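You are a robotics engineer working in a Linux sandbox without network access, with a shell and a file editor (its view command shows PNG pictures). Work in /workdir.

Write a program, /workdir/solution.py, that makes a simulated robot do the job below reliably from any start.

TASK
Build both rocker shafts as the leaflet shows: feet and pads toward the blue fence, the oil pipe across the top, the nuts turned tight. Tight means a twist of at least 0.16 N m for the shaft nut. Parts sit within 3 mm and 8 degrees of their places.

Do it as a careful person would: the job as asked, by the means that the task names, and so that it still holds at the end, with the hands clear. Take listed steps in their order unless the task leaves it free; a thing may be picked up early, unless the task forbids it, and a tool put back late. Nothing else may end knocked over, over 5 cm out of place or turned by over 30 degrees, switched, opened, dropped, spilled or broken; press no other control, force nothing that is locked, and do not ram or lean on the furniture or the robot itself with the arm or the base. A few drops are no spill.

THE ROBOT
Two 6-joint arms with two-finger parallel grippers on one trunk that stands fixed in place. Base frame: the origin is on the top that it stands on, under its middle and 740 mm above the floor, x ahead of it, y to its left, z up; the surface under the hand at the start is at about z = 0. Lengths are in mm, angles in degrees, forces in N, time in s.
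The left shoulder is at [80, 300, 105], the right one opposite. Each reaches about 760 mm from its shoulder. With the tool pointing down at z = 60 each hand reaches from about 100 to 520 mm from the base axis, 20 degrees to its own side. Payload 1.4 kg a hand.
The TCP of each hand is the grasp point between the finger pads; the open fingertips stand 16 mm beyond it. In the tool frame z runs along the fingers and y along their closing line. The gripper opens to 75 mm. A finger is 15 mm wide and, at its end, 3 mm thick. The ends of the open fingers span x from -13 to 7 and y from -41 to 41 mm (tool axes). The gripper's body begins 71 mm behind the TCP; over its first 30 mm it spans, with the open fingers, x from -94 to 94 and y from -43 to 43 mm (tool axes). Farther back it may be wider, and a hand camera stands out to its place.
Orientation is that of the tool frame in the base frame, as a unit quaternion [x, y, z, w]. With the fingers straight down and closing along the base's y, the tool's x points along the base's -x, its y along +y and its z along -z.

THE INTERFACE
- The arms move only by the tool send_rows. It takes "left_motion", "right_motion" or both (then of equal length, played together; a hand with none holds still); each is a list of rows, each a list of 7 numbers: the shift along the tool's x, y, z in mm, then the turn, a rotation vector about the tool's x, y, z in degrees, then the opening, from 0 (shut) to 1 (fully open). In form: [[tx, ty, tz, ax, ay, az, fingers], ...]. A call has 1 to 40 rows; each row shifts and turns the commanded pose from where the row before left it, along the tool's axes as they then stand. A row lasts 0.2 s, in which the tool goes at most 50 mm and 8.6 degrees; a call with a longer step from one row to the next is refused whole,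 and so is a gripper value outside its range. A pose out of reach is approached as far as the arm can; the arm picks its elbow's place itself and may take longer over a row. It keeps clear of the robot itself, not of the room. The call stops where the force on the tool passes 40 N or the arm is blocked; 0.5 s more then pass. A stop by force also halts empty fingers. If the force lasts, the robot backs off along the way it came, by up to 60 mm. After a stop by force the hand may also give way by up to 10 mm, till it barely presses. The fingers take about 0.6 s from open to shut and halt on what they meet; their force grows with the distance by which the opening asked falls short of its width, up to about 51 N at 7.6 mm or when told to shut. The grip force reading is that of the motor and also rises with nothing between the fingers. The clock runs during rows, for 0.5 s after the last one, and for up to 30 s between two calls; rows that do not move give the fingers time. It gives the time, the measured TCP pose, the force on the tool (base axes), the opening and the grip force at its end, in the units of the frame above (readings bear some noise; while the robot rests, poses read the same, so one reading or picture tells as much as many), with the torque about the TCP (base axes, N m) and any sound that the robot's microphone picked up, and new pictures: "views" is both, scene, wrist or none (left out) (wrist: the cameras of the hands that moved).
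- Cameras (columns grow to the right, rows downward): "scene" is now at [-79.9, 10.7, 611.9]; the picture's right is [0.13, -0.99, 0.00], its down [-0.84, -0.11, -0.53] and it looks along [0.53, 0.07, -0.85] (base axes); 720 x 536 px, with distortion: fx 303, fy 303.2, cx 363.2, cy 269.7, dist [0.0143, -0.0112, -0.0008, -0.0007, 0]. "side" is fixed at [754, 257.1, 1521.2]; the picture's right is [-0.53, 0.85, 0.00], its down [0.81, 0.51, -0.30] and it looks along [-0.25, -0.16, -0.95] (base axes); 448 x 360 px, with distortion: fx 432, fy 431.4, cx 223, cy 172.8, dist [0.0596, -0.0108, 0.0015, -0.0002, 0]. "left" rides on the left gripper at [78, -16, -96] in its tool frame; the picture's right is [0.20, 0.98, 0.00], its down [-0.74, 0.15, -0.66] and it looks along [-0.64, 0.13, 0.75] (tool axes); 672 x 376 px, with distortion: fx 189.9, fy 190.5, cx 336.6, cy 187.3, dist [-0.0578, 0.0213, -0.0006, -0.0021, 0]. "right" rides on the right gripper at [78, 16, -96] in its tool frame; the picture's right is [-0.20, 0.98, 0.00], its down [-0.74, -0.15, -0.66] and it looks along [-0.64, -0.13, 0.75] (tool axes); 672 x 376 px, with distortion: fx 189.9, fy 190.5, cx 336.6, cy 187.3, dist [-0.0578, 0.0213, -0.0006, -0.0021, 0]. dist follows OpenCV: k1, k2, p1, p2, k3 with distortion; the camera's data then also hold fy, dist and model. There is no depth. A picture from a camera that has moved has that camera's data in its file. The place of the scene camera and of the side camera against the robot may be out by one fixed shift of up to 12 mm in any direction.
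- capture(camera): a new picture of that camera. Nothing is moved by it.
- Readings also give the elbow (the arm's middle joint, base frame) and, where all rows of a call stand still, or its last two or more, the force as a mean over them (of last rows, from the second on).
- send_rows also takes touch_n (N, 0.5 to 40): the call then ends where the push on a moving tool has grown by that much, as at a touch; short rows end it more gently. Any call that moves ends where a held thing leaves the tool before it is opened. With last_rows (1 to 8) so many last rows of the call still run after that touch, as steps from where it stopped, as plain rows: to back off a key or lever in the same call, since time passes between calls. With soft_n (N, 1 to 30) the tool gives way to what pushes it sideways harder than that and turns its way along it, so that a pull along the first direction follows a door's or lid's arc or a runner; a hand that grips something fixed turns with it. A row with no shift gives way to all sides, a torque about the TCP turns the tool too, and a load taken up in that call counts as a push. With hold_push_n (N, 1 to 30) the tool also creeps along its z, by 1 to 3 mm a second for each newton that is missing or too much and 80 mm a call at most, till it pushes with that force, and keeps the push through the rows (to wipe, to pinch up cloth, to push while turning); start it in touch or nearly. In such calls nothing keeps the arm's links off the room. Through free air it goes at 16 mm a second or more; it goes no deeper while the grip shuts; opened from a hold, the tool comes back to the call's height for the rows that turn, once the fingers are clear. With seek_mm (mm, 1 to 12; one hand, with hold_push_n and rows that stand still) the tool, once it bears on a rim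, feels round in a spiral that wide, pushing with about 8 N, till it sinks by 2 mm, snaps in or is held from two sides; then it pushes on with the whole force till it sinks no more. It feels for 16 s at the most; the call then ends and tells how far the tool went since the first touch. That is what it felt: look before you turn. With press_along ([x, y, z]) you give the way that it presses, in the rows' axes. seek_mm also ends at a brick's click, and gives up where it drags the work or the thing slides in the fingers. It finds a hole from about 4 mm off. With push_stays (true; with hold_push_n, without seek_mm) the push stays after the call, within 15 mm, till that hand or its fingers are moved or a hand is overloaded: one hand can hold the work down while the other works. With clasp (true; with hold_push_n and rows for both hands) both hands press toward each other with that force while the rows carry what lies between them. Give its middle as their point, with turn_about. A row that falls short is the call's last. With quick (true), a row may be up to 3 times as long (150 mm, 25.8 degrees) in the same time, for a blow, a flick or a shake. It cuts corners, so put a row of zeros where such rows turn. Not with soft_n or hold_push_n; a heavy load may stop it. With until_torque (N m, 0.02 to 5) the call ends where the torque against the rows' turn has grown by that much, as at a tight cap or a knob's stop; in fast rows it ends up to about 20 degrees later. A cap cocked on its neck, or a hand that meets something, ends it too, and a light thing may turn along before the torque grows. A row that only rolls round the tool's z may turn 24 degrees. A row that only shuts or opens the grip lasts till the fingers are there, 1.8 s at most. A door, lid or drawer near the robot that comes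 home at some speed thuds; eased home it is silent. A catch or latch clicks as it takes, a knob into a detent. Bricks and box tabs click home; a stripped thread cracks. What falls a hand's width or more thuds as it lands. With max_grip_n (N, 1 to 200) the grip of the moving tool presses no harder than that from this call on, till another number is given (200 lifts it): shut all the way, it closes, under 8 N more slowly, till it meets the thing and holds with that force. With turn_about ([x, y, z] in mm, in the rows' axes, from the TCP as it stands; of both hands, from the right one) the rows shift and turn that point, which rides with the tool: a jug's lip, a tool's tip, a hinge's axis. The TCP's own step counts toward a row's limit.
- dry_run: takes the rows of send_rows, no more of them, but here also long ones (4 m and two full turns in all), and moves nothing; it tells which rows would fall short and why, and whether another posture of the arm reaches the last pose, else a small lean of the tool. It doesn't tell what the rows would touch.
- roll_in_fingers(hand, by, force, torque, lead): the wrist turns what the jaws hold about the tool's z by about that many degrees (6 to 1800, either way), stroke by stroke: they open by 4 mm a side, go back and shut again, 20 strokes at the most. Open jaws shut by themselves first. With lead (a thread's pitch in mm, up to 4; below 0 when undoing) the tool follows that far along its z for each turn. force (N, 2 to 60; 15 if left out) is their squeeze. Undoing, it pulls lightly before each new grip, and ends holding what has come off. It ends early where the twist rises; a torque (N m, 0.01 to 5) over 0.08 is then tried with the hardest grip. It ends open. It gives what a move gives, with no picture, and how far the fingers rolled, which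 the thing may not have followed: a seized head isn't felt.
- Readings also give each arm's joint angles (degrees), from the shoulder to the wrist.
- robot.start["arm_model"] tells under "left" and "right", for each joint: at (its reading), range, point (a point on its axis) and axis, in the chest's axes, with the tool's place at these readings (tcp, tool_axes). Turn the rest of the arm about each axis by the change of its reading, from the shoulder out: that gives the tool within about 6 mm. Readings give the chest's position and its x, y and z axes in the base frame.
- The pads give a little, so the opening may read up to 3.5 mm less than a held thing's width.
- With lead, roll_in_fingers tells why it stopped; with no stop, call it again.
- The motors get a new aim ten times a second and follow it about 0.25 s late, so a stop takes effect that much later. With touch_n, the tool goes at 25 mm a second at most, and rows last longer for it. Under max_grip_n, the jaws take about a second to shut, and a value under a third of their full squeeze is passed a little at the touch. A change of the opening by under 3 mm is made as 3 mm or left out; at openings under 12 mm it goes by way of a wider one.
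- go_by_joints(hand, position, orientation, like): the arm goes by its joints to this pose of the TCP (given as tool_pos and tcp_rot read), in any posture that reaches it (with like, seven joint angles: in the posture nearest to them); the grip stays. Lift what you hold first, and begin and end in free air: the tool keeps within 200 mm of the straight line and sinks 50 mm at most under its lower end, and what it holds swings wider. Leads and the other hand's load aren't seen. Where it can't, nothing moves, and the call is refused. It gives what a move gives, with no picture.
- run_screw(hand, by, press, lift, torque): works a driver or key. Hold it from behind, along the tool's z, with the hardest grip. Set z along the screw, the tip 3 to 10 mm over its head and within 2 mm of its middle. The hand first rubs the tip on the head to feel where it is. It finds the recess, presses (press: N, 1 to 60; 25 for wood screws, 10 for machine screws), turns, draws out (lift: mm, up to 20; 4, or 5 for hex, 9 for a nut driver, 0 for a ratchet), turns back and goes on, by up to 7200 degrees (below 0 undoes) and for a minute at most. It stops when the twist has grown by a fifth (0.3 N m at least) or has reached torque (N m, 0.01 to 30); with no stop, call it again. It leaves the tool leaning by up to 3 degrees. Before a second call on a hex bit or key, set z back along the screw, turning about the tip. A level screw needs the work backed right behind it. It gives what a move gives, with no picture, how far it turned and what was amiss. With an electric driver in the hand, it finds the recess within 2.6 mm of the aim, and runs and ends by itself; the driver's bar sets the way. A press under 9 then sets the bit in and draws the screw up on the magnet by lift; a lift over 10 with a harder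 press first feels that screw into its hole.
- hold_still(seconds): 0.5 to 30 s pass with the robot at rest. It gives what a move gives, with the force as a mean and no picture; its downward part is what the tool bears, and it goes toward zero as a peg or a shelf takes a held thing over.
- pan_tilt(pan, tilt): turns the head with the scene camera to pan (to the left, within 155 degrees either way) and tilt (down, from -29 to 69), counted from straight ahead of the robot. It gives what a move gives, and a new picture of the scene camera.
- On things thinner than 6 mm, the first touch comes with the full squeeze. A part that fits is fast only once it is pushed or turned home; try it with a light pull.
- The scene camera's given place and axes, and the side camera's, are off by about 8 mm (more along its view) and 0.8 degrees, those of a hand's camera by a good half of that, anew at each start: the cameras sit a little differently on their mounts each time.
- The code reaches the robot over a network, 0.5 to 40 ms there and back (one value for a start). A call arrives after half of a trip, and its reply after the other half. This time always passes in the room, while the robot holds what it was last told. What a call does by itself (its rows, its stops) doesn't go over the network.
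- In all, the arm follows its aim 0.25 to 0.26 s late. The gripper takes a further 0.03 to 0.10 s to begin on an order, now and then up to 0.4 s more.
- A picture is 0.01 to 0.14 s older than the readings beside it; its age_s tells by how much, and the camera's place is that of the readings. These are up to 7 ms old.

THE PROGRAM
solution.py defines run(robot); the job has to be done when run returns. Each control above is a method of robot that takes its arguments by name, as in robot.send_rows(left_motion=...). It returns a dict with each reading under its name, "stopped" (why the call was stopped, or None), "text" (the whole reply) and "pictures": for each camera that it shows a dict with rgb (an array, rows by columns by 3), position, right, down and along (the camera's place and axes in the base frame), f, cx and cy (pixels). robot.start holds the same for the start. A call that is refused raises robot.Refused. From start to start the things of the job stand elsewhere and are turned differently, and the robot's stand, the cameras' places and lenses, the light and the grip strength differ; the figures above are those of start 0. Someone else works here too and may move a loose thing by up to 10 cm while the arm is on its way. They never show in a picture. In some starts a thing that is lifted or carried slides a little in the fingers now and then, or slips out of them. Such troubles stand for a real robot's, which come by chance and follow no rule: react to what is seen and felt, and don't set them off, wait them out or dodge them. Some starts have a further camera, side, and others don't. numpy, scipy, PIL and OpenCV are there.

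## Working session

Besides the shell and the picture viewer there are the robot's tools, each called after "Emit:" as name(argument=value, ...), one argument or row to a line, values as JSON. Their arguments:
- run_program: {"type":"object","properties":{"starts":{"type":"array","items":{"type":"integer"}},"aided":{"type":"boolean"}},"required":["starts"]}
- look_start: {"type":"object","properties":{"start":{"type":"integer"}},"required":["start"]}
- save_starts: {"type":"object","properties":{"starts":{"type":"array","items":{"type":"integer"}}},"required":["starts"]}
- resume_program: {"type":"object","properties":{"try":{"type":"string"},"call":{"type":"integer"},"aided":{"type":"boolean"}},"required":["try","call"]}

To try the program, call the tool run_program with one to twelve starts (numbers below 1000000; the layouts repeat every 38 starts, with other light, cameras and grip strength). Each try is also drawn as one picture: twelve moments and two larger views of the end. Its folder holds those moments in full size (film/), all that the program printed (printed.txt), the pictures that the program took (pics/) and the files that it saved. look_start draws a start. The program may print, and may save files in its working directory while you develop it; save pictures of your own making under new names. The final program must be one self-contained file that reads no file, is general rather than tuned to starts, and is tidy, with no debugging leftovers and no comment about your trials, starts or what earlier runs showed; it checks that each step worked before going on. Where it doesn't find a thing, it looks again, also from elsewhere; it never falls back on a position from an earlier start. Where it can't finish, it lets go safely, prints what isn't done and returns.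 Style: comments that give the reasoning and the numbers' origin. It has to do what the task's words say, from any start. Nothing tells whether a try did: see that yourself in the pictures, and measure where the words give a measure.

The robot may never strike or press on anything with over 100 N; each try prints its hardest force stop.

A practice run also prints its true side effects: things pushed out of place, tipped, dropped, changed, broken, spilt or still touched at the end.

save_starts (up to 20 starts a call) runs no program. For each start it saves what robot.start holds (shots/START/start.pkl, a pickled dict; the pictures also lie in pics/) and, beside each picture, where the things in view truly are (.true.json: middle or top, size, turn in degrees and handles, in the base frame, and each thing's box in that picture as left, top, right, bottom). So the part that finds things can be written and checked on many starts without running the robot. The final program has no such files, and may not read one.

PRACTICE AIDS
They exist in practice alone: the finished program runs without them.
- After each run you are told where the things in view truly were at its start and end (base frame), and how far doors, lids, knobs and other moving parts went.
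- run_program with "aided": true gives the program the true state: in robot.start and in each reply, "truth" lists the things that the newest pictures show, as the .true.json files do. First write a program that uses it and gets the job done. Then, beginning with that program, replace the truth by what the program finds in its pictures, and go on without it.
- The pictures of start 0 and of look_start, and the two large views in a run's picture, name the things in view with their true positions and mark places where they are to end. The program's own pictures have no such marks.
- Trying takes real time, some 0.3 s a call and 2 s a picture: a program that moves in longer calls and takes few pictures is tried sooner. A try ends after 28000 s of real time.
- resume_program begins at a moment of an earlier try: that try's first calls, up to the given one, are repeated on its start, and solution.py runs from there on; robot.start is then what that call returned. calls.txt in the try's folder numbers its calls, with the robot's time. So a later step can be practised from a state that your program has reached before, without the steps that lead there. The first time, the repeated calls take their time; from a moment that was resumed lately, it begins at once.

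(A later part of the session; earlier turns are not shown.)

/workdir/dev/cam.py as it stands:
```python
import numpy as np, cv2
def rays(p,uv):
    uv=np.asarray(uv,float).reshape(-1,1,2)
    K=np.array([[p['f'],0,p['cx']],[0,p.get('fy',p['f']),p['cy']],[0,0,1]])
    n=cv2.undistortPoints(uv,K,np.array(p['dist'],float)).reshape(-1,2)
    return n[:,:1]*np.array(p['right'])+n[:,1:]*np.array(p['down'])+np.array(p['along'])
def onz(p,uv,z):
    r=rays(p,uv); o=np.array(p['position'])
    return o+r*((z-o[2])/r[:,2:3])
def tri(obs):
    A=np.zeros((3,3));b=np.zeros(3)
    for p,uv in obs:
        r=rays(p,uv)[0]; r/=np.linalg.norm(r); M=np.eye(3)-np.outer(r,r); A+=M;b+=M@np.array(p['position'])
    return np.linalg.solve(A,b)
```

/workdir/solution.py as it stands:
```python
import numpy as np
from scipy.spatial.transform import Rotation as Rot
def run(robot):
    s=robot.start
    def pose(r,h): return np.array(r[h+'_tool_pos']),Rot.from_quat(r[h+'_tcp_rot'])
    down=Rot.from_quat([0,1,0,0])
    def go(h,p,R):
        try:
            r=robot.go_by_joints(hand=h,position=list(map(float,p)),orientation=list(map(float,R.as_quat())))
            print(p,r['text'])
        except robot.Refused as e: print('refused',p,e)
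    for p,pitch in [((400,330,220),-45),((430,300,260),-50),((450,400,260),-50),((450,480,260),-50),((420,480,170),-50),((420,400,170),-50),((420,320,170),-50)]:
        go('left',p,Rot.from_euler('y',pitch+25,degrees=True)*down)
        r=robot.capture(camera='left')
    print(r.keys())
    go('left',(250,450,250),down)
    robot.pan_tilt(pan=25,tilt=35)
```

View /workdir/v/m.png

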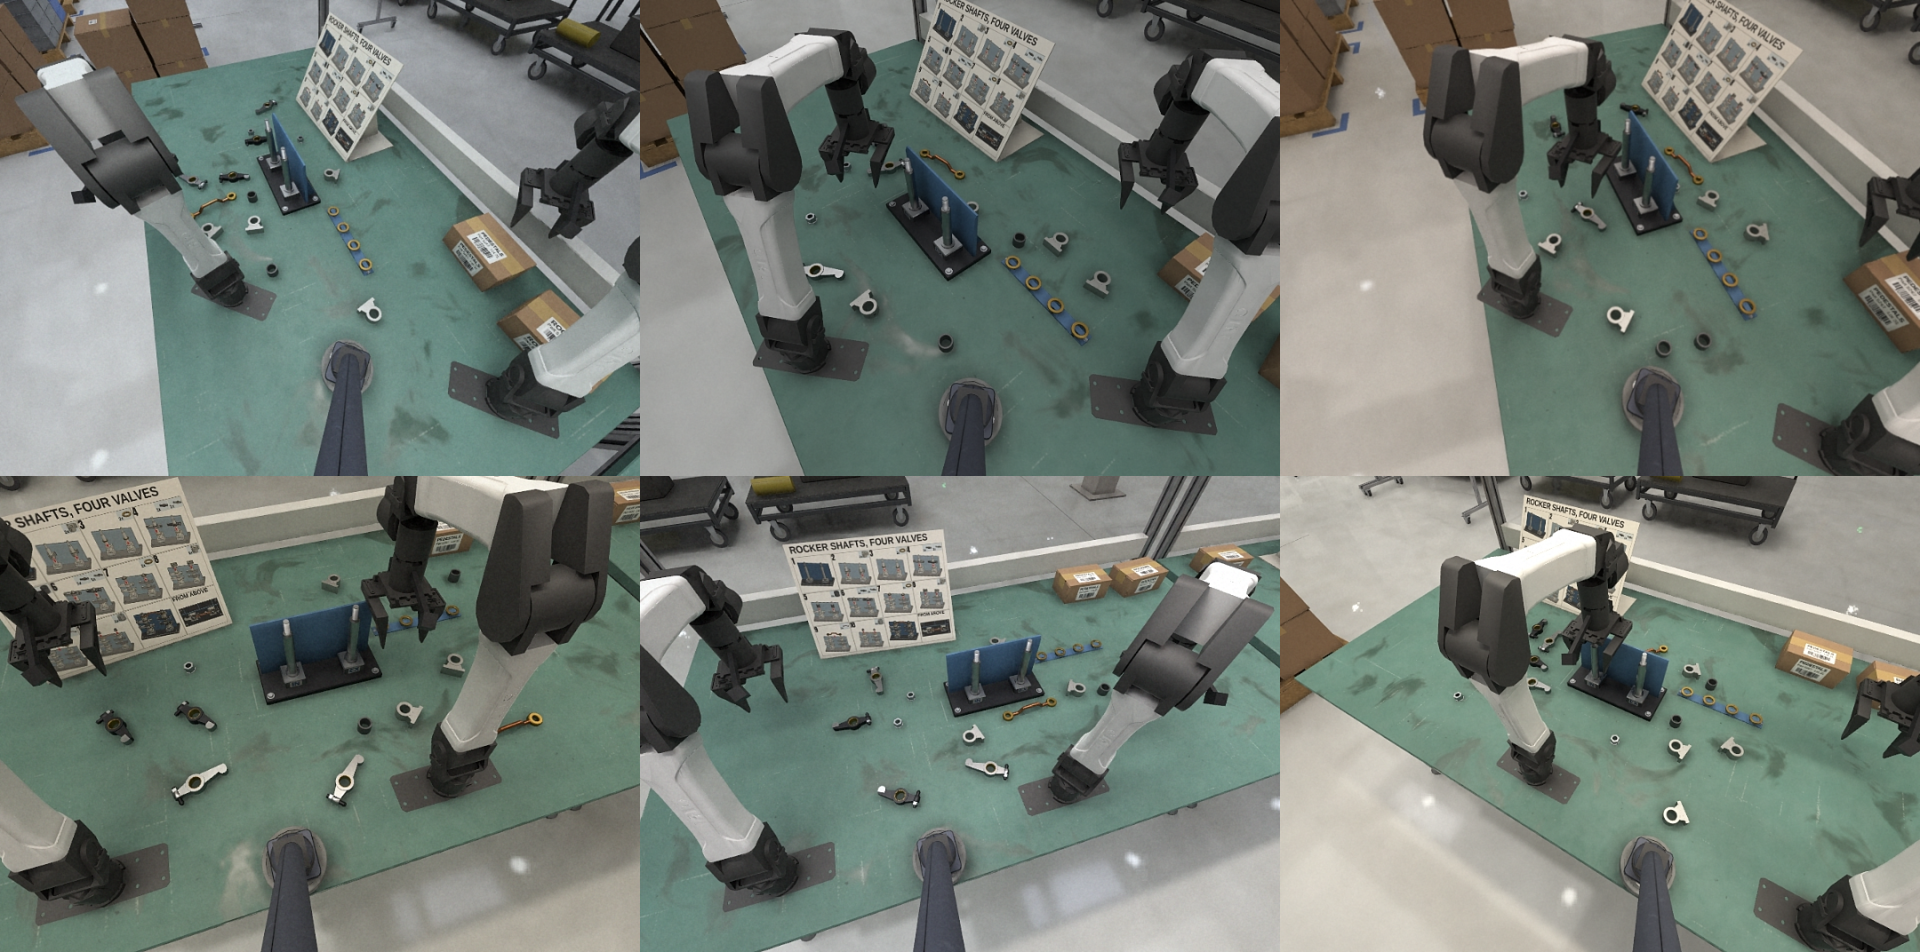

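Emit:
run_program(
  starts=[0],
  aided=true,
)

```text
start 0: the program ran to its end; ended at 6 s after 16 calls; force stops 0; side effects: none; picture: runs/004_start0/film.png
truly, at the start (base frame, mm): shaft pedestal middle [134.0, -130.0, 11.0], turned -16.0 degrees; thrust washer middle [450.0, -127.0, 14.0], turned -90.0 degrees; inlet rocker middle [592.0, -18.0, 8.0], turned 168.0 degrees; spacer sleeve middle [536.0, -386.0, 12.0], turned -102.0 degrees; inlet rocker middle [264.0, 412.0, 8.0], turned 99.0 degrees; thrust washer middle [450.0, -189.0, 14.0], turned -90.0 degrees; shaft pedestal middle [183.0, -224.0, 11.0], turned -79.0 degrees; shaft pedestal middle [553.0, -175.0, 11.0], turned 27.0 degrees; thrust washer middle [450.0, -251.0, 14.0], turned -90.0 degrees; exhaust rocker middle [99.0, 154.0, 8.0], turned 36.0 degrees; spacer sleeve middle [372.0, -162.0, 12.0], turned 86.0 degrees; exhaust rocker middle [279.0, 248.0, 8.0], turned 47.0 degrees; thrust washer middle [450.0, -313.0, 14.0], turned -90.0 degrees; shaft pedestal middle [282.0, -332.0, 11.0], turned -14.0 degrees; oil pipe middle [170.0, -12.0, 12.0], turned 139.0 degrees; shaft nut middle [523.0, 48.0, 8.0], turned -61.0 degrees
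truly, at the end (base frame, mm): shaft pedestal middle [134.0, -130.0, 11.0], turned -16.0 degrees; thrust washer middle [450.0, -127.0, 14.0], turned -90.0 degrees; inlet rocker middle [592.0, -18.0, 8.0], turned 168.0 degrees; spacer sleeve middle [536.0, -386.0, 12.0], turned -102.0 degrees; inlet rocker middle [264.0, 412.0, 8.0], turned 99.0 degrees; thrust washer middle [450.0, -189.0, 14.0], turned -90.0 degrees; shaft pedestal middle [183.0, -224.0, 11.0], turned -79.0 degrees; shaft pedestal middle [553.0, -175.0, 11.0], turned 27.0 degrees; thrust washer middle [450.0, -251.0, 14.0], turned -90.0 degrees; exhaust rocker middle [99.0, 154.0, 8.0], turned 36.0 degrees; spacer sleeve middle [372.0, -162.0, 12.0], turned 86.0 degrees; exhaust rocker middle [279.0, 248.0, 8.0], turned 47.0 degrees; thrust washer middle [450.0, -313.0, 14.0], turned -90.0 degrees; shaft pedestal middle [282.0, -332.0, 11.0], turned -14.0 degrees; oil pipe middle [170.0, -12.0, 12.0], turned 139.0 degrees; shaft nut middle [523.0, 48.0, 8.0], turned -61.0 degrees
: [7.6, 58.0]
refused (450, 400, 260) it found no way there; nothing moved
refused (450, 480, 260) it found no way there; nothing moved
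(420, 480, 170) clock: 3.0
left_tool_pos: [409.8, 480.6, 173.8]
left_tcp_rot: [-0.034, 0.98, 0.008, 0.196]
left_wrist_force: [0.9, 2.5, 2.3]
left_wrist_torque: [-0.07, 0.05, 0.05]
left_finger_gap: 74.9
left_grip_force: 0.0
left_joint angles: [-28.6, 17.7, 0.0, 73.0, 68.5, 81.0, -23.0]
left_elbow: [148.1, 348.1, 356.9]
right_tool_pos: [397.6, -294.2, 125.1]
right_tcp_rot: [0.003, 1.0, 0.004, -0.005]
right_wrist_force: [-0.2, 0.9, 0.1]
right_wrist_torque: [0.01, -0.02, 0.01]
right_finger_gap: 74.9
right_grip_force: 0.1
right_joint angles: [0.6, 25.3, 0.0, 73.6, 81.7, 89.5, 0.9]
right_elbow: [192.8, -298.8, 344.2]
chest position: [0.0, -0.0, 105.0]
chest axes: [[1.0, 0.0001, 0.0], [-0.0001, 1.0, 0.0], [0.0, 0.0, 1.0]]
head pan, tilt: [7.6, 58.0]
(420, 400, 170) clock: 3.9
left_tool_pos: [420.1, 398.1, 167.2]
left_tcp_rot: [0.019, 0.978, -0.014, 0.206]
left_wrist_force: [4.9, 0.7, 2.6]
left_wrist_torque: [0.06, 0.05, -0.09]
left_finger_gap: 74.9
left_grip_force: 0.1
left_joint angles: [-17.1, 11.3, 0.0, 82.9, 63.5, 81.3, -17.6]
left_elbow: [129.1, 321.0, 364.0]
right_tool_pos: [397.5, -294.3, 125.1]
right_tcp_rot: [0.003, 1.0, 0.004, -0.005]
right_wrist_force: [0.3, 0.5, 1.1]
right_wrist_torque: [-0.01, 0.0, 0.02]
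right_finger_gap: 74.9
right_grip_force: 0.2
right_joint angles: [0.5, 25.3, 0.0, 73.6, 81.7, 89.5, 0.9]
right_elbow: [192.8, -298.8, 344.2]
chest position: [0.0, -0.0, 105.0]
chest axes: [[1.0, 0.0, 0.0], [0.0, 1.0, 0.0], [0.0, 0.0, 1.0]]
head pan, tilt: [7.6, 58.0]
(420, 320, 170) clock: 4.8
left_tool_pos: [420.6, 318.4, 167.0]
left_tcp_rot: [0.021, 0.978, -0.012, 0.207]
left_wrist_force: [4.9, -0.4, 2.9]
left_wrist_torque: [0.05, 0.03, -0.07]
left_finger_gap: 74.9
left_grip_force: 0.0
left_joint angles: [-3.8, 7.7, 0.0, 87.4, 61.3, 86.6, -5.6]
left_elbow: [114.9, 304.0, 367.0]
right_tool_pos: [397.5, -294.3, 125.1]
right_tcp_rot: [0.003, 1.0, 0.004, -0.005]
right_wrist_force: [0.8, 0.5, 0.0]
right_wrist_torque: [-0.01, 0.01, 0.03]
right_finger_gap: 74.9
right_grip_force: 0.1
right_joint angles: [0.5, 25.3, 0.0, 73.6, 81.7, 89.5, 0.9]
right_elbow: [192.8, -298.8, 344.2]
chest position: [0.0, -0.0, 105.0]
chest axes: [[1.0, 0.0, 0.0], [0.0, 1.0, 0.0], [0.0, 0.0, 1.0]]
head pan, tilt: [7.6, 58.0]
dict_keys(['stopped', 'text', 'taken', 'truth', 'pictures'])
refused (250, 450, 250) it found no way there; nothing moved
```

```bash
cd /workdir; ls runs/004_start0 runs/004_start0/pics; cat runs/004_start0/calls.txt | cut -c1-200; grep -E "refused|^\(" runs/004_start0/printed.txt; python3 -c "
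import cv2,numpy as np,glob
f=sorted(glob.glob('runs/004_start0/pics/*left.png'))[1:]
ims=[cv2.imread(x)[::-1,::-1] for x in f]
ims=ims[:2]+ims[-4:]
cv2.imwrite('v/m.png',np.vstack([np.hstack(ims[r*2:r*2+2]) for r in range(3)]))
"
```

```text
runs/004_start0:
calls.txt
film
film.png
pics
printed.txt
solution.py

runs/004_start0/pics:
000_left.json
000_left.png
000_right.json
000_right.png
000_scene.json
000_scene.png
000_side.json
000_side.png
002_left.json
002_left.png
004_left.json
004_left.png
006_left.json
006_left.png
008_left.json
008_left.png
010_left.json
010_left.png
012_left.json
012_left.png
014_left.json
014_left.png
016_scene.json
016_scene.png
1 0.9 s go_by_joints
2 0.9 s capture
3 1.9 s go_by_joints
4 1.9 s capture
5 1.9 s capture
6 1.9 s capture
7 3.0 s go_by_joints
8 3.0 s capture
9 3.9 s go_by_joints
10 3.9 s capture
11 4.8 s go_by_joints
12 4.8 s capture
13 6.1 s pan_tilt
(400, 330, 220) clock: 0.9
(430, 300, 260) clock: 1.9
refused (450, 400, 260) it found no way there; nothing moved
refused (450, 480, 260) it found no way there; nothing moved
(420, 480, 170) clock: 3.0
(420, 400, 170) clock: 3.9
(420, 320, 170) clock: 4.8
refused (250, 450, 250) it found no way there; nothing moved
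```

View /workdir/v/m.png

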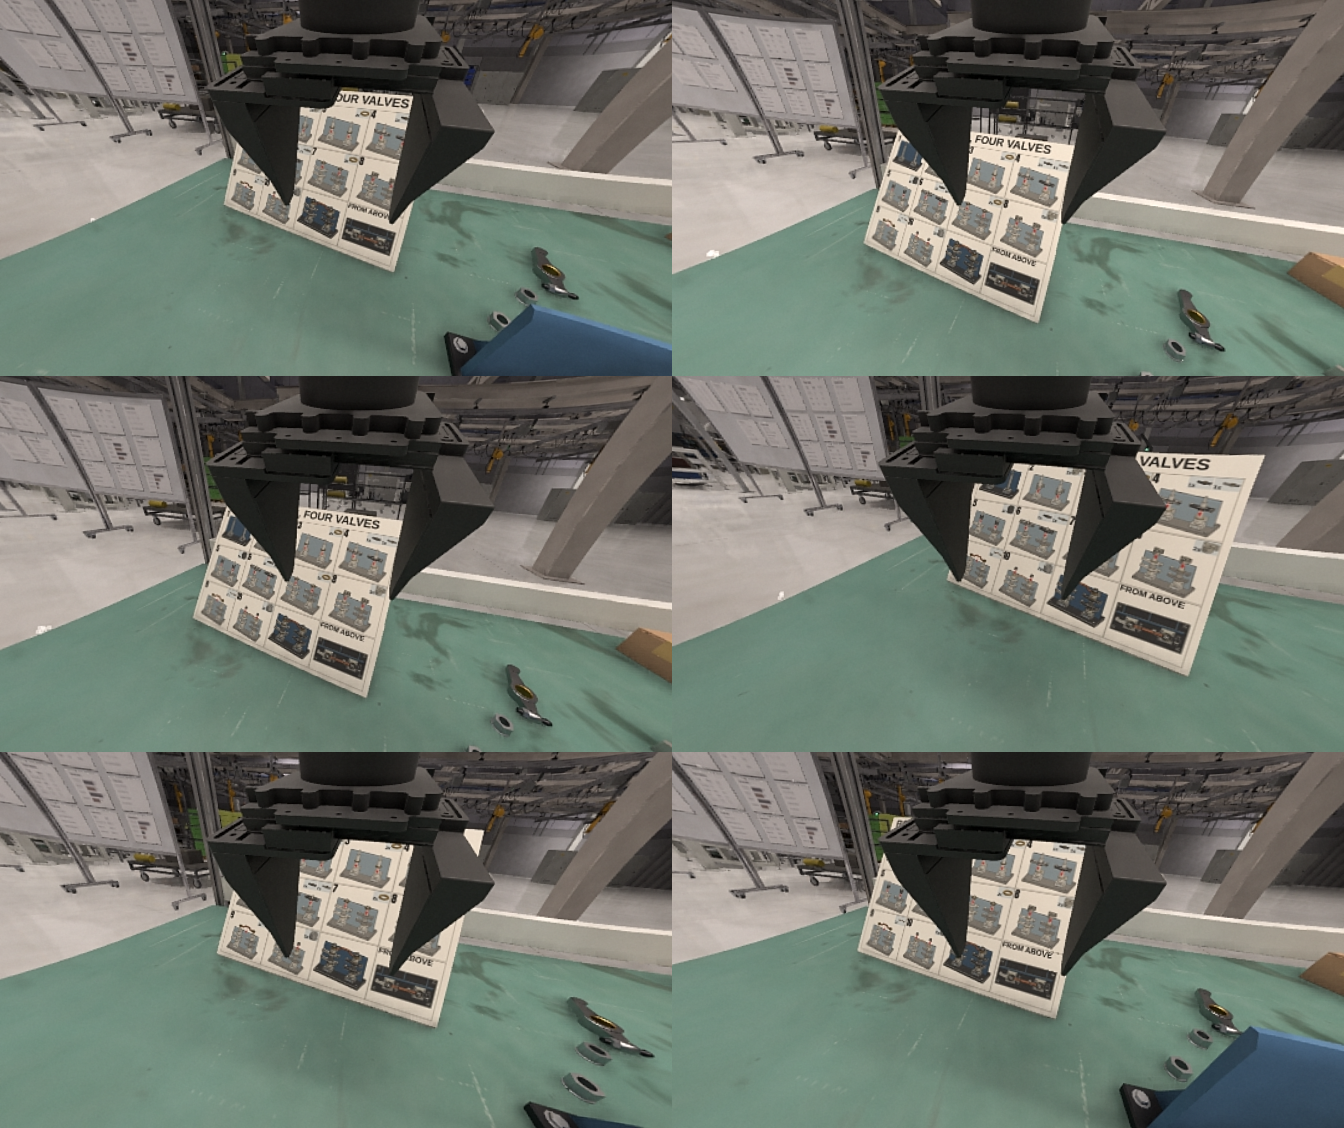

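```bash
cd /workdir; cat > dev/kin.py <<'E'
import numpy as np
from scipy.spatial.transform import Rotation as Rot
def rot(axis,deg):
    a=np.asarray(axis,float); a=a/np.linalg.norm(a); t=np.radians(deg)
    K=np.array([[0,-a[2],a[1]],[a[2],0,-a[0]],[-a[1],a[0],0]])
    return np.eye(3)+np.sin(t)*K+(1-np.cos(t))*K@K
class Kin:
    def __init__(s,m,chest):
        s.idx=[0,1,3,4,5,6]
        s.at=np.array(m['at'])[s.idx]; s.rng=np.array(m['range'])[s.idx]
        s.pt=np.array(m['point'])[s.idx]+chest; s.ax=np.array(m['axis'])[s.idx]
        s.tcp=np.array(m['tcp'])+chest; s.R=np.array(m['tool_axes']).T
    def fk(s,q,full=False):
        R=np.eye(3);t=np.zeros(3);P=[];A=[]
        for i in range(6):
            P.append(R@s.pt[i]+t);A.append(R@s.ax[i])
            Ri=rot(s.ax[i],q[i]-s.at[i]); t=R@(s.pt[i]-Ri@s.pt[i])+t; R=R@Ri
        if full: return R@s.tcp+t,R@s.R,np.array(P),np.array(A)
        return R@s.tcp+t,R@s.R
    def ik(s,p,R,q0=None):
        q=s.at.copy() if q0 is None else np.array(q0,float)
        for it in range(60):
            pp,RR,P,A=s.fk(q,True)
            e=np.r_[p-pp,200*Rot.from_matrix(R@RR.T).as_rotvec()]
            if np.linalg.norm(e)<0.05: break
            J=np.vstack([np.cross(A,pp-P).T,200*A.T])
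            d=np.degrees(np.linalg.solve(J.T@J+25*np.eye(6),J.T@e))
            q+=d*min(1,25/np.abs(d).max())
        return q,np.linalg.norm(e),np.min(np.minimum(q-s.rng[:,0],s.rng[:,1]-q))
DOWN=np.diag([-1.,1,-1])
E
python3 -c "
import sys;sys.path.insert(0,'dev')
from kin import *;from cam import *;import pickle
st=pickle.load(open('shots/0/start.pkl','rb'));P=st['pictures']
k=Kin(st['arm_model']['left'],np.array([0,0,105.]))
print(k.fk(np.array([-28.6, 17.7,73.0, 68.5, 81.0, -23.0]))[0])
for pitch in [0,10,20,30,45]:
  print('pitch',pitch)
  o=[]
  for r in range(100,760,50):
    R=rot([0,1,0],-pitch)@DOWN
    ok=[z for z in range(0,400,10) if (lambda a:a[1]<1 and a[2]>0)(k.ik(np.array([60+r,300,z]),R))]
    o.append((r,ok[0],ok[-1]) if ok else (r,))
  print(o)
for z in (250,280,300):print(onz(P['scene'],[(311,70),(157,48)],z))
print(tri([(P['scene'],(341,197)),(P['side'],(250,175))]))
"
python3 -c "
import cv2
im=cv2.imread('/workdir/shots/0/pics/000_side.png')
cv2.imwrite('/workdir/v/a.png',cv2.resize(im[130:360,170:370],None,fx=4,fy=4,interpolation=cv2.INTER_CUBIC))"
```

```text
[409.98219656 480.51855533 173.92948478]
pitch 0
[(100, 0, 140), (150, 0, 160), (200, 0, 170), (250, 0, 170), (300, 0, 160), (350, 0, 140), (400, 0, 110), (450, 0, 50), (500,), (550,), (600,), (650,), (700,), (750,)]
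pitch 10
[(100, 0, 160), (150, 0, 190), (200, 0, 210), (250, 0, 210), (300, 0, 210), (350, 0, 190), (400, 0, 170), (450, 0, 120), (500, 0, 50), (550,), (600,), (650,), (700,), (750,)]
pitch 20
[(100, 0, 190), (150, 0, 220), (200, 0, 250), (250, 0, 250), (300, 0, 250), (350, 0, 250), (400, 0, 220), (450, 0, 190), (500, 0, 130), (550, 0, 30), (600,), (650,), (700,), (750,)]
pitch 30
[(100, 0, 220), (150, 0, 260), (200, 0, 290), (250, 0, 300), (300, 0, 300), (350, 0, 300), (400, 0, 280), (450, 0, 250), (500, 0, 200), (550, 0, 130), (600, 0, 10), (650,), (700,), (750,)]
pitch 45
[(100, 70, 290), (150, 0, 330), (200, 0, 360), (250, 0, 370), (300, 0, 370), (350, 0, 370), (400, 0, 350), (450, 0, 330), (500, 0, 290), (550, 0, 240), (600, 0, 170), (650, 0, 60), (700,), (750,)]
[[680.25634498 237.32434566 250.        ]
 [737.44795789 653.58802308 250.        ]]
[[617.24255568 218.53813297 280.        ]
 [669.6932225  600.29528837 280.        ]]
[[575.23336281 206.01399118 300.        ]
 [624.52339891 564.76679856 300.        ]]
[356.11125255 112.0383243  173.7072356 ]
```

View /workdir/v/a.png

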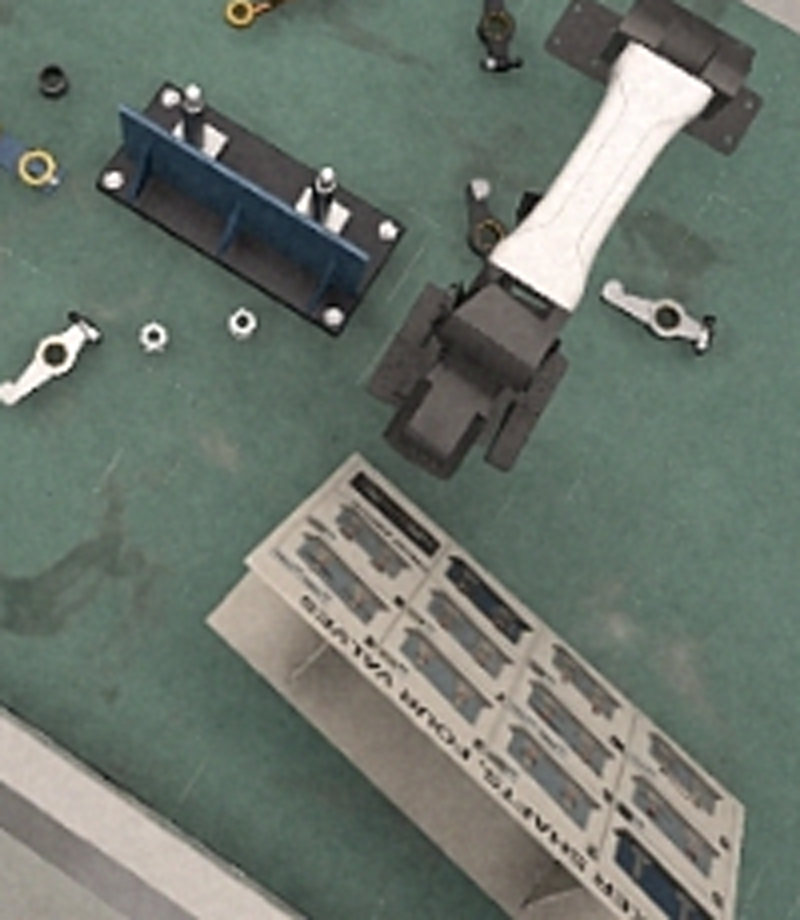

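```bash
cd /workdir; python3 -c "
import sys;sys.path.insert(0,'dev')
from kin import *;from cam import *;import pickle
st=pickle.load(open('shots/0/start.pkl','rb'));P=st['pictures']
k=Kin(st['arm_model']['left'],np.array([0,0,105.]))
BR=tri([(P['scene'],(307,199)),(P['side'],(259.5,243.5))]);TR=tri([(P['scene'],(311,70)),(P['side'],(231.7,270))]);BL=onz(P['side'],[(356,332.5)],BR[2])[0]
print(BR,TR,BL)
u=BL-BR;v=TR-BR;n=np.cross(u,v);n/=np.linalg.norm(n);print(n,np.linalg.norm(u),np.linalg.norm(v))
z=n if n[0]>0 else -n; y=u/np.linalg.norm(u); x=np.cross(y,z);R=np.c_[x,y,z]
L=[]
for b,cols in ((0.68,(0,1,2,3)),(0.42,(3,2,1,0)),(0.17,(0,1,2,3))):
  for c in cols:
    pc=BR+u*(0.14+0.24*c)+v*b
    p=pc-x*50-z*40+y*10
    q,e,m=k.ik(p,R,[0,0,100,20,90,0]);print(np.round(p),round(e,1),round(m));L.append(np.round(p).tolist())
open('solution.py','w').write('''import numpy as np
from scipy.spatial.transform import Rotation as Rot
def run(robot):
    q=%r
    robot.go_by_joints(hand='left',position=[400,330,220],orientation=[0,0.976,0,0.216])
    robot.go_by_joints(hand='left',position=[470,300,280],orientation=q)
    for p in %r:
        try: robot.go_by_joints(hand='left',position=p,orientation=q)
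        except robot.Refused as e: print(p,e)
        robot.capture(camera='left')
'''%(Rot.from_matrix(R).as_quat().tolist(),L))
"
```

```text
[503.80454383 247.6146769    3.64027235] [651.76744971 225.40741603 264.02292206] [581.89456063 661.05178453   3.64027235]
[ 0.85213591 -0.16095146 -0.49795483] 420.7473026496605 300.30868822400447
[608. 302. 244.] 0.0 59
[626. 401. 244.] 0.0 52
[645. 500. 244.] 18.5 4
[664. 600. 244.] 72.5 7
[625. 605. 176.] 21.6 18
[607. 506. 176.] 0.0 55
[588. 407. 176.] 0.0 64
[569. 308. 176.] 0.0 75
[532. 313. 111.] 0.0 57
[551. 413. 111.] 0.0 62
[570. 512. 111.] 0.0 53
[588. 611. 111.] 0.0 46
```

Emit:
run_program(
  starts=[0],
)

```text
start 0: the program ran to its end; ended at 11 s after 26 calls; force stops 0; side effects: none; picture: runs/005_start0/film.png
truly, at the start (base frame, mm): shaft pedestal middle [134.0, -130.0, 11.0], turned -16.0 degrees; thrust washer middle [450.0, -127.0, 14.0], turned -90.0 degrees; inlet rocker middle [592.0, -18.0, 8.0], turned 168.0 degrees; spacer sleeve middle [536.0, -386.0, 12.0], turned -102.0 degrees; inlet rocker middle [264.0, 412.0, 8.0], turned 99.0 degrees; thrust washer middle [450.0, -189.0, 14.0], turned -90.0 degrees; shaft pedestal middle [183.0, -224.0, 11.0], turned -79.0 degrees; shaft pedestal middle [553.0, -175.0, 11.0], turned 27.0 degrees; thrust washer middle [450.0, -251.0, 14.0], turned -90.0 degrees; exhaust rocker middle [99.0, 154.0, 8.0], turned 36.0 degrees; spacer sleeve middle [372.0, -162.0, 12.0], turned 86.0 degrees; exhaust rocker middle [279.0, 248.0, 8.0], turned 47.0 degrees; thrust washer middle [450.0, -313.0, 14.0], turned -90.0 degrees; shaft pedestal middle [282.0, -332.0, 11.0], turned -14.0 degrees; oil pipe middle [170.0, -12.0,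 12.0], turned 139.0 degrees; shaft nut middle [523.0, 48.0, 8.0], turned -61.0 degrees
truly, at the end (base frame, mm): shaft pedestal middle [134.0, -130.0, 11.0], turned -16.0 degrees; thrust washer middle [450.0, -127.0, 14.0], turned -90.0 degrees; inlet rocker middle [592.0, -18.0, 8.0], turned 168.0 degrees; spacer sleeve middle [536.0, -386.0, 12.0], turned -102.0 degrees; inlet rocker middle [264.0, 412.0, 8.0], turned 99.0 degrees; thrust washer middle [450.0, -189.0, 14.0], turned -90.0 degrees; shaft pedestal middle [183.0, -224.0, 11.0], turned -79.0 degrees; shaft pedestal middle [553.0, -175.0, 11.0], turned 27.0 degrees; thrust washer middle [450.0, -251.0, 14.0], turned -90.0 degrees; exhaust rocker middle [99.0, 154.0, 8.0], turned 36.0 degrees; spacer sleeve middle [372.0, -162.0, 12.0], turned 86.0 degrees; exhaust rocker middle [279.0, 248.0, 8.0], turned 47.0 degrees; thrust washer middle [450.0, -313.0, 14.0], turned -90.0 degrees; shaft pedestal middle [282.0, -332.0, 11.0], turned -14.0 degrees; oil pipe middle [170.0, -12.0, 12.0], turned 139.0 degrees; shaft nut middle [523.0, 48.0, 8.0], turned -61.0 degrees
[645.0, 500.0, 244.0] it found no way there; nothing moved
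[664.0, 600.0, 244.0] it found no way there; nothing moved
[625.0, 605.0, 176.0] it found no way there; nothing moved
```

```bash
cd /workdir; python3 -c "
import cv2,numpy as np,glob,json,sys
sys.path.insert(0,'dev')
f=sorted(glob.glob('runs/005_start0/pics/*left.png'))[1:]
BR=np.array([503.8,247.6,3.6]);TR=np.array([651.8,225.4,264]);BL=np.array([581.9,661,3.6])
u=(BL-BR);v=TR-BR;u/=np.linalg.norm(u);v/=np.linalg.norm(v)
out=[]
for x in f:
    p=json.load(open(x[:-3]+'json'));im=cv2.imread(x)
    c=np.array(p['position']);n=np.cross(u,v)
    a0=(c-BR)@u;b0=(c-BR)@v
    A,B=np.meshgrid(a0+np.linspace(110,-110,660),b0+np.linspace(110,-10,360))
    X=BR+A[...,None]*u+B[...,None]*v-c
    Xc=X@np.array([p['right'],p['down'],p['along']]).T
    K=np.array([[p['f'],0,p['cx']],[0,p['fy'],p['cy']],[0,0,1]])
    uv=cv2.projectPoints(Xc.reshape(-1,3),np.zeros(3),np.zeros(3),K,np.array(p['dist'],float))[0].reshape(360,660,2).astype(np.float32)
    out.append(cv2.remap(im,uv,None,cv2.INTER_CUBIC))
o=[out[i] for i in (1,0,5,6,7,11,10,9,8)]
cv2.imwrite('v/m.png',np.vstack([np.hstack(o[r*3:r*3+3]) for r in range(3)]))
"
```

```text
(no output)
```

View /workdir/v/m.png

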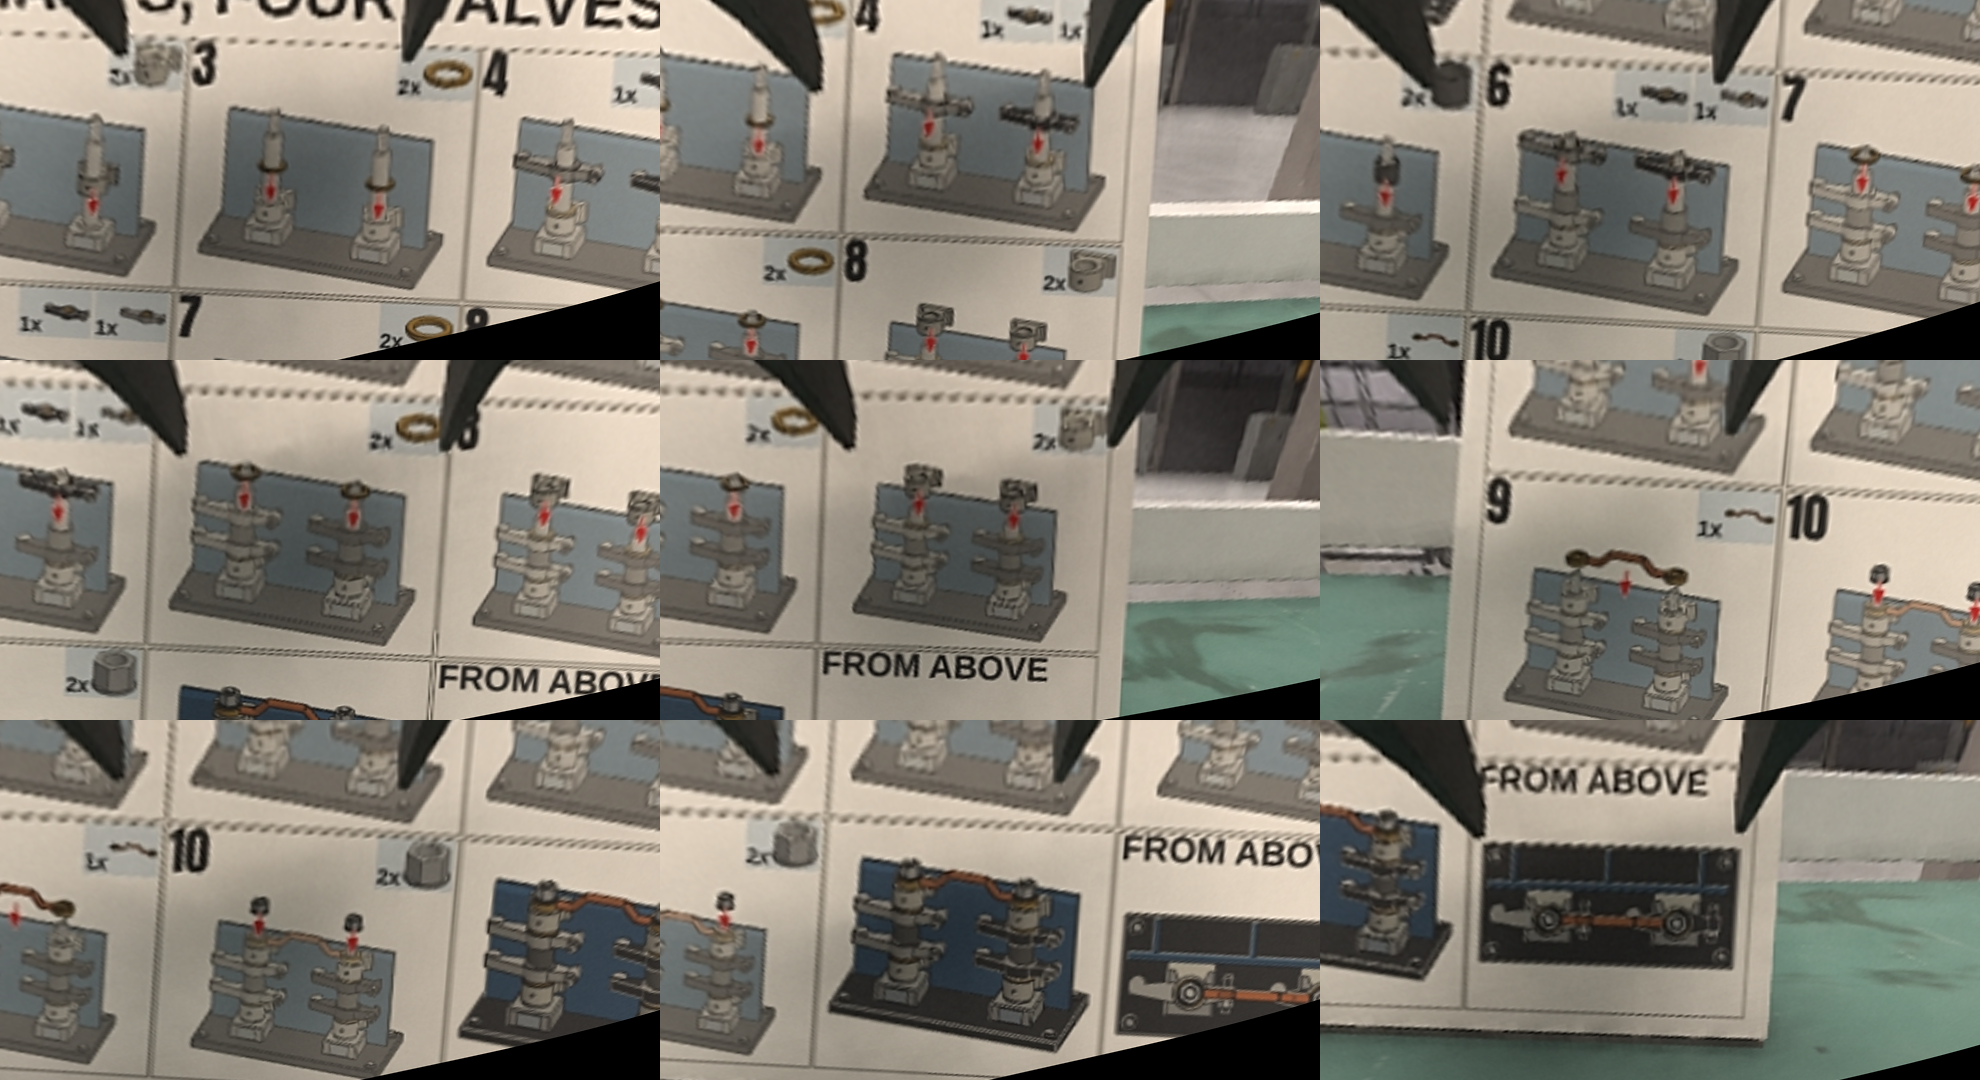

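```bash
cd /workdir
cat > dev/base.py <<'E'
import numpy as np, pickle, time
from scipy.spatial.transform import Rotation as Rot
DOWN=np.diag([-1.,1,-1])
def Rz(d): return Rot.from_euler('z',d,degrees=True).as_matrix()
def Ry(d): return Rot.from_euler('y',d,degrees=True).as_matrix()
def Rx(d): return Rot.from_euler('x',d,degrees=True).as_matrix()
def att(heading,pitch): return Rz(heading)@Ry(-pitch)@DOWN
class B:
    def __init__(s,robot):
        s.r=robot; s.last=robot.start; s.log=[]; s.g={'left':1.,'right':1.}
        s.cmd={h:s.pose(h) for h in('left','right')}
    def pose(s,h): return np.array(s.last[h+'_tool_pos']),Rot.from_quat(s.last[h+'_tcp_rot']).as_matrix()
    def rows(s,h,p,R,step=30,ang=7,still=1):
        p0,R0=s.cmd[h]; p=np.array(p,float)
        rv=Rot.from_matrix(R0.T@R).as_rotvec()
        n=int(max(1,np.ceil(np.linalg.norm(p-p0)/step),np.ceil(np.degrees(np.linalg.norm(rv))/ang)))
        rows=[];Rc=R0
        for i in range(n):
            rows.append([*map(float,Rc.T@(p-p0)/n),*map(float,np.degrees(rv)/n),s.g[h]]); Rc=Rc@Rot.from_rotvec(rv/n).as_matrix()
        return rows+[[0,0,0,0,0,0,s.g[h]]]*still
    def move(s,h,p,R,g=None,step=30,ang=7,still=1,**kw):
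        if g is not None: s.g[h]=g
        rows=s.rows(h,p,R,step,ang,still)
        for i in range(0,len(rows),40):
            s.last=s.r.send_rows(**{h+'_motion':rows[i:i+40]},**kw)
            if s.last['stopped']: break
        s.cmd[h]=(np.array(p,float),R)
        if s.last['stopped']: print('STOP',s.last['stopped']); s.cmd[h]=s.pose(h)
        return s.last
    def show(s,h,tag=''):
        p,R=s.pose(h); pc,Rc=s.cmd[h]
        print(tag,'t',s.last['clock'],'p',p,'err',np.round(p-pc,1),np.round(Rot.from_matrix(R@Rc.T).as_rotvec(degrees=True),1),'F',s.last[h+'_wrist_force'],'gap',s.last[h+'_finger_gap'],s.last[h+'_grip_force'])
    def snap(s,cam,tag=''):
        r=s.r.capture(camera=cam)
        s.log.append(dict(tag=tag,cam=cam,pic=r['pictures'][cam],truth=r.get('truth'),read={k:v for k,v in s.last.items() if k not in('pictures','text','truth')},cmd=dict(s.cmd)))
        return r
    def save(s): pickle.dump(dict(log=s.log,start={k:v for k,v in s.r.start.items()}),open('log.pkl','wb'))
E
cat > dev/mk.sh <<'E'
#!/bin/bash
cat /workdir/dev/base.py "$@" > /workdir/solution.py
E
chmod +x dev/mk.sh
cat > dev/e1.py <<'E'
def run(robot):
    b=B(robot); h='left'
    p,R=b.cmd[h]
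    b.move(h,p,R,still=3); b.show(h,'zero')
    b.move(h,p,R,still=3); b.show(h,'zero')
    b.cmd[h]=(np.array([400,295,125.]),DOWN)
    b.move(h,(330,295,200),att(0,25)); b.show(h)
    for p,hd,pt in [((320,112,235),0,25),((320,47,235),0,25),((320,-18,235),0,30),((300,47,150),0,30),((300,47,100),0,30),((300,112,70),0,30),((300,112,120),0,40),((300,112,180),0,40),((300,230,180),-45,30),((356,220,150),-90,30),((370,230,90),-90,30),((370,230,200),-90,30),((370,170,230),-90,20),((280,248,120),0,10)]:
        b.move(h,p,att(hd,pt)); b.show(h); b.snap(h,'fix')
    b.last=robot.hold_still(seconds=2); b.show(h,'held')
    # small steps
    for i in range(8):
        p,R=b.cmd[h]; b.move(h,p+[1,0,0],R,still=0); b.show(h,'x+1')
    for i in range(12):
        p,R=b.cmd[h]; b.move(h,p+[-1,0,0],R,still=0); b.show(h,'x-1')
    for i in range(10):
        p,R=b.cmd[h]; b.move(h,p+[0,1,0],R,still=0); b.show(h,'y+1')
    # gripper seen by the other hand
    b.move(h,(230,100,150),att(0,20)); b.move(h,(230,60,150),att(0,0)); b.show(h)
    b.cmd['right']=(np.array([400,-295,125.]),DOWN)
    b.move('right',(230,-200,200),att(60,30));b.move('right',(200,-90,260),att(90,60)); b.show('right'); b.snap('right','grip')
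    b.move('right',(200,-70,200),att(90,40)); b.show('right'); b.snap('right','grip'); b.snap('scene','grip')
    b.move(h,(230,60,150),att(-90,0)); b.show(h); b.snap('right','grip'); b.snap('scene','grip')
    b.move(h,(230,60,150),att(-90,0),g=0,still=5); b.show(h); b.snap('right','grip');b.snap('left','shut')
    print(b.last['text']); print(b.last['truth'][:2] if isinstance(b.last['truth'],list) else b.last['truth'])
    b.save()
E
dev/mk.sh dev/e1.py
```

```text
(no output)
```

Emit:
run_program(
  starts=[0],
  aided=true,
)

```text
start 0: the program ran to its end; ended at 66 s after 76 calls; force stops 0; side effects: none; picture: runs/006_start0/film.png
truly, at the start (base frame, mm): shaft pedestal middle [134.0, -130.0, 11.0], turned -16.0 degrees; thrust washer middle [450.0, -127.0, 14.0], turned -90.0 degrees; inlet rocker middle [592.0, -18.0, 8.0], turned 168.0 degrees; spacer sleeve middle [536.0, -386.0, 12.0], turned -102.0 degrees; inlet rocker middle [264.0, 412.0, 8.0], turned 99.0 degrees; thrust washer middle [450.0, -189.0, 14.0], turned -90.0 degrees; shaft pedestal middle [183.0, -224.0, 11.0], turned -79.0 degrees; shaft pedestal middle [553.0, -175.0, 11.0], turned 27.0 degrees; thrust washer middle [450.0, -251.0, 14.0], turned -90.0 degrees; exhaust rocker middle [99.0, 154.0, 8.0], turned 36.0 degrees; spacer sleeve middle [372.0, -162.0, 12.0], turned 86.0 degrees; exhaust rocker middle [279.0, 248.0, 8.0], turned 47.0 degrees; thrust washer middle [450.0, -313.0, 14.0], turned -90.0 degrees; shaft pedestal middle [282.0, -332.0, 11.0], turned -14.0 degrees; oil pipe middle [170.0, -12.0, 12.0], turned 139.0 degrees; shaft nut middle [523.0, 48.0, 8.0], turned -61.0 degrees
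truly, at the end (base frame, mm): shaft pedestal middle [134.0, -130.0, 11.0], turned -16.0 degrees; thrust washer middle [450.0, -127.0, 14.0], turned -90.0 degrees; inlet rocker middle [592.0, -18.0, 8.0], turned 168.0 degrees; spacer sleeve middle [536.0, -386.0, 12.0], turned -102.0 degrees; inlet rocker middle [264.0, 412.0, 8.0], turned 99.0 degrees; thrust washer middle [450.0, -189.0, 14.0], turned -90.0 degrees; shaft pedestal middle [183.0, -224.0, 11.0], turned -79.0 degrees; shaft pedestal middle [553.0, -175.0, 11.0], turned 27.0 degrees; thrust washer middle [450.0, -251.0, 14.0], turned -90.0 degrees; exhaust rocker middle [99.0, 154.0, 8.0], turned 36.0 degrees; spacer sleeve middle [372.0, -162.0, 12.0], turned 86.0 degrees; exhaust rocker middle [279.0, 248.0, 8.0], turned 47.0 degrees; thrust washer middle [450.0, -313.0, 14.0], turned -90.0 degrees; shaft pedestal middle [282.0, -332.0, 11.0], turned -14.0 degrees; oil pipe middle [170.0, -12.0, 12.0], turned 139.0 degrees; shaft nut middle [523.0, 48.0, 8.0], turned -61.0 degrees
 [275.4 272.   79.6] err [ -0.6  21.  -40.4] [-7.6 -0.3  0. ] F [2.6, -1.4, 1.1] gap 74.9 0.0
y+1 t 46.5 p [275.7 273.2  79.6] err [ -0.3  21.2 -40.4] [-7.6 -0.3  0.4] F [3.5, -1.0, 1.7] gap 74.9 0.1
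y+1 t 47.3 p [275.7 273.5  79.6] err [ -0.3  20.5 -40.4] [-7.6 -0.3  0.5] F [3.4, -2.1, 1.4] gap 74.9 0.1
y+1 t 48.0 p [275.8 275.4  79.3] err [ -0.2  21.4 -40.7] [-7.5 -0.3  0.6] F [3.8, -1.8, 1.0] gap 74.9 0.1
y+1 t 48.7 p [275.9 276.1  79.1] err [ -0.1  21.1 -40.9] [-7.5 -0.3  0.6] F [3.3, -1.7, 1.1] gap 74.9 0.0
y+1 t 49.4 p [275.9 277.8  79.3] err [ -0.1  21.8 -40.7] [-7.4 -0.3  0.7] F [2.7, -1.9, 1.7] gap 74.9 0.1
y+1 t 50.1 p [276.  278.9  79.1] err [  0.   21.9 -40.9] [-7.4 -0.5  0.6] F [2.3, -1.5, 1.2] gap 74.9 0.2
y+1 t 50.9 p [276.  280.8  79.1] err [  0.   22.8 -40.9] [-7.3 -0.5  0.6] F [2.5, -1.5, 0.9] gap 74.9 0.0
 t 54.2 p [227.5  90.2 128.3] err [ -2.5  30.2 -21.7] [-7.1 -1.1  0.7] F [-3.9, 2.4, -3.0] gap 74.9 0.0
 t 59.0 p [201.8 -94.  265.1] err [ 1.8 -4.   5.1] [-0.4  1.3 -1.8] F [1.5, -0.4, 3.5] gap 74.9 0.1
 t 60.4 p [199.5 -69.  205.3] err [-0.5  1.   5.3] [1.9 0.1 0.1] F [-0.8, -1.2, -2.4] gap 74.9 0.0
 t 63.8 p [229.5  85.8 131.3] err [ -0.5  25.8 -18.7] [-7.6  0.2  2. ] F [3.8, -3.4, 2.4] gap 74.9 0.0
 t 65.9 p [229.2  86.8 130.8] err [ -0.8  26.8 -19.2] [-7.5  0.2  1.4] F [3.7, -3.4, 1.7] gap 0.0 34.9
clock: 65.9
left_tool_pos: [229.2, 86.8, 130.8]
left_tcp_rot: [0.697, 0.714, -0.047, 0.045]
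left_wrist_force: [3.7, -3.4, 1.7]
left_mean force: [3.57, -3.11, 2.06]
left_wrist_torque: [-0.06, 0.06, 0.06]
left_finger_gap: 0.0
left_grip_force: 34.9
left_joint angles: [54.0, 2.3, 0.0, 100.1, 71.6, 85.5, -34.3]
left_elbow: [78.2, 275.1, 369.0]
right_tool_pos: [200.4, -69.6, 205.1]
right_tcp_rot: [-0.66, 0.662, 0.25, 0.252]
right_wrist_force: [-1.3, -1.4, -1.6]
right_mean force: [-0.4, -1.75, -1.93]
right_wrist_torque: [0.12, -0.07, 0.04]
right_finger_gap: 74.9
right_grip_force: 0.1
right_joint angles: [47.5, -21.2, 0.0, 109.0, 58.9, 63.4, -34.4]
right_elbow: [9.0, -356.2, 350.9]
left joints allow a turn about the tool's z of: [80.0, -160.0]
chest position: [0.0, -0.0, 105.0]
chest axes: [[1.0, 0.0, 0.0], [0.0, 1.0, 0.0], [0.0, 0.0, 1.0]]
head pan, tilt: [7.6, 58.0]
[{'name': 'shaft pedestal', 'centre': [134.0, -130.0, 11.0], 'size': [46.0, 46.0, 22.0], 'yaw': -16.0, 'tilt': 0, 'foot_top_z': [0.0, 22.0]}, {'name': 'thrust washer', 'centre': [450.0, -127.0, 14.0], 'size': [32.0, 32.0, 4.0], 'yaw': -90.0, 'tilt': 0, 'foot_top_z': [12.0, 16.0]}]
```

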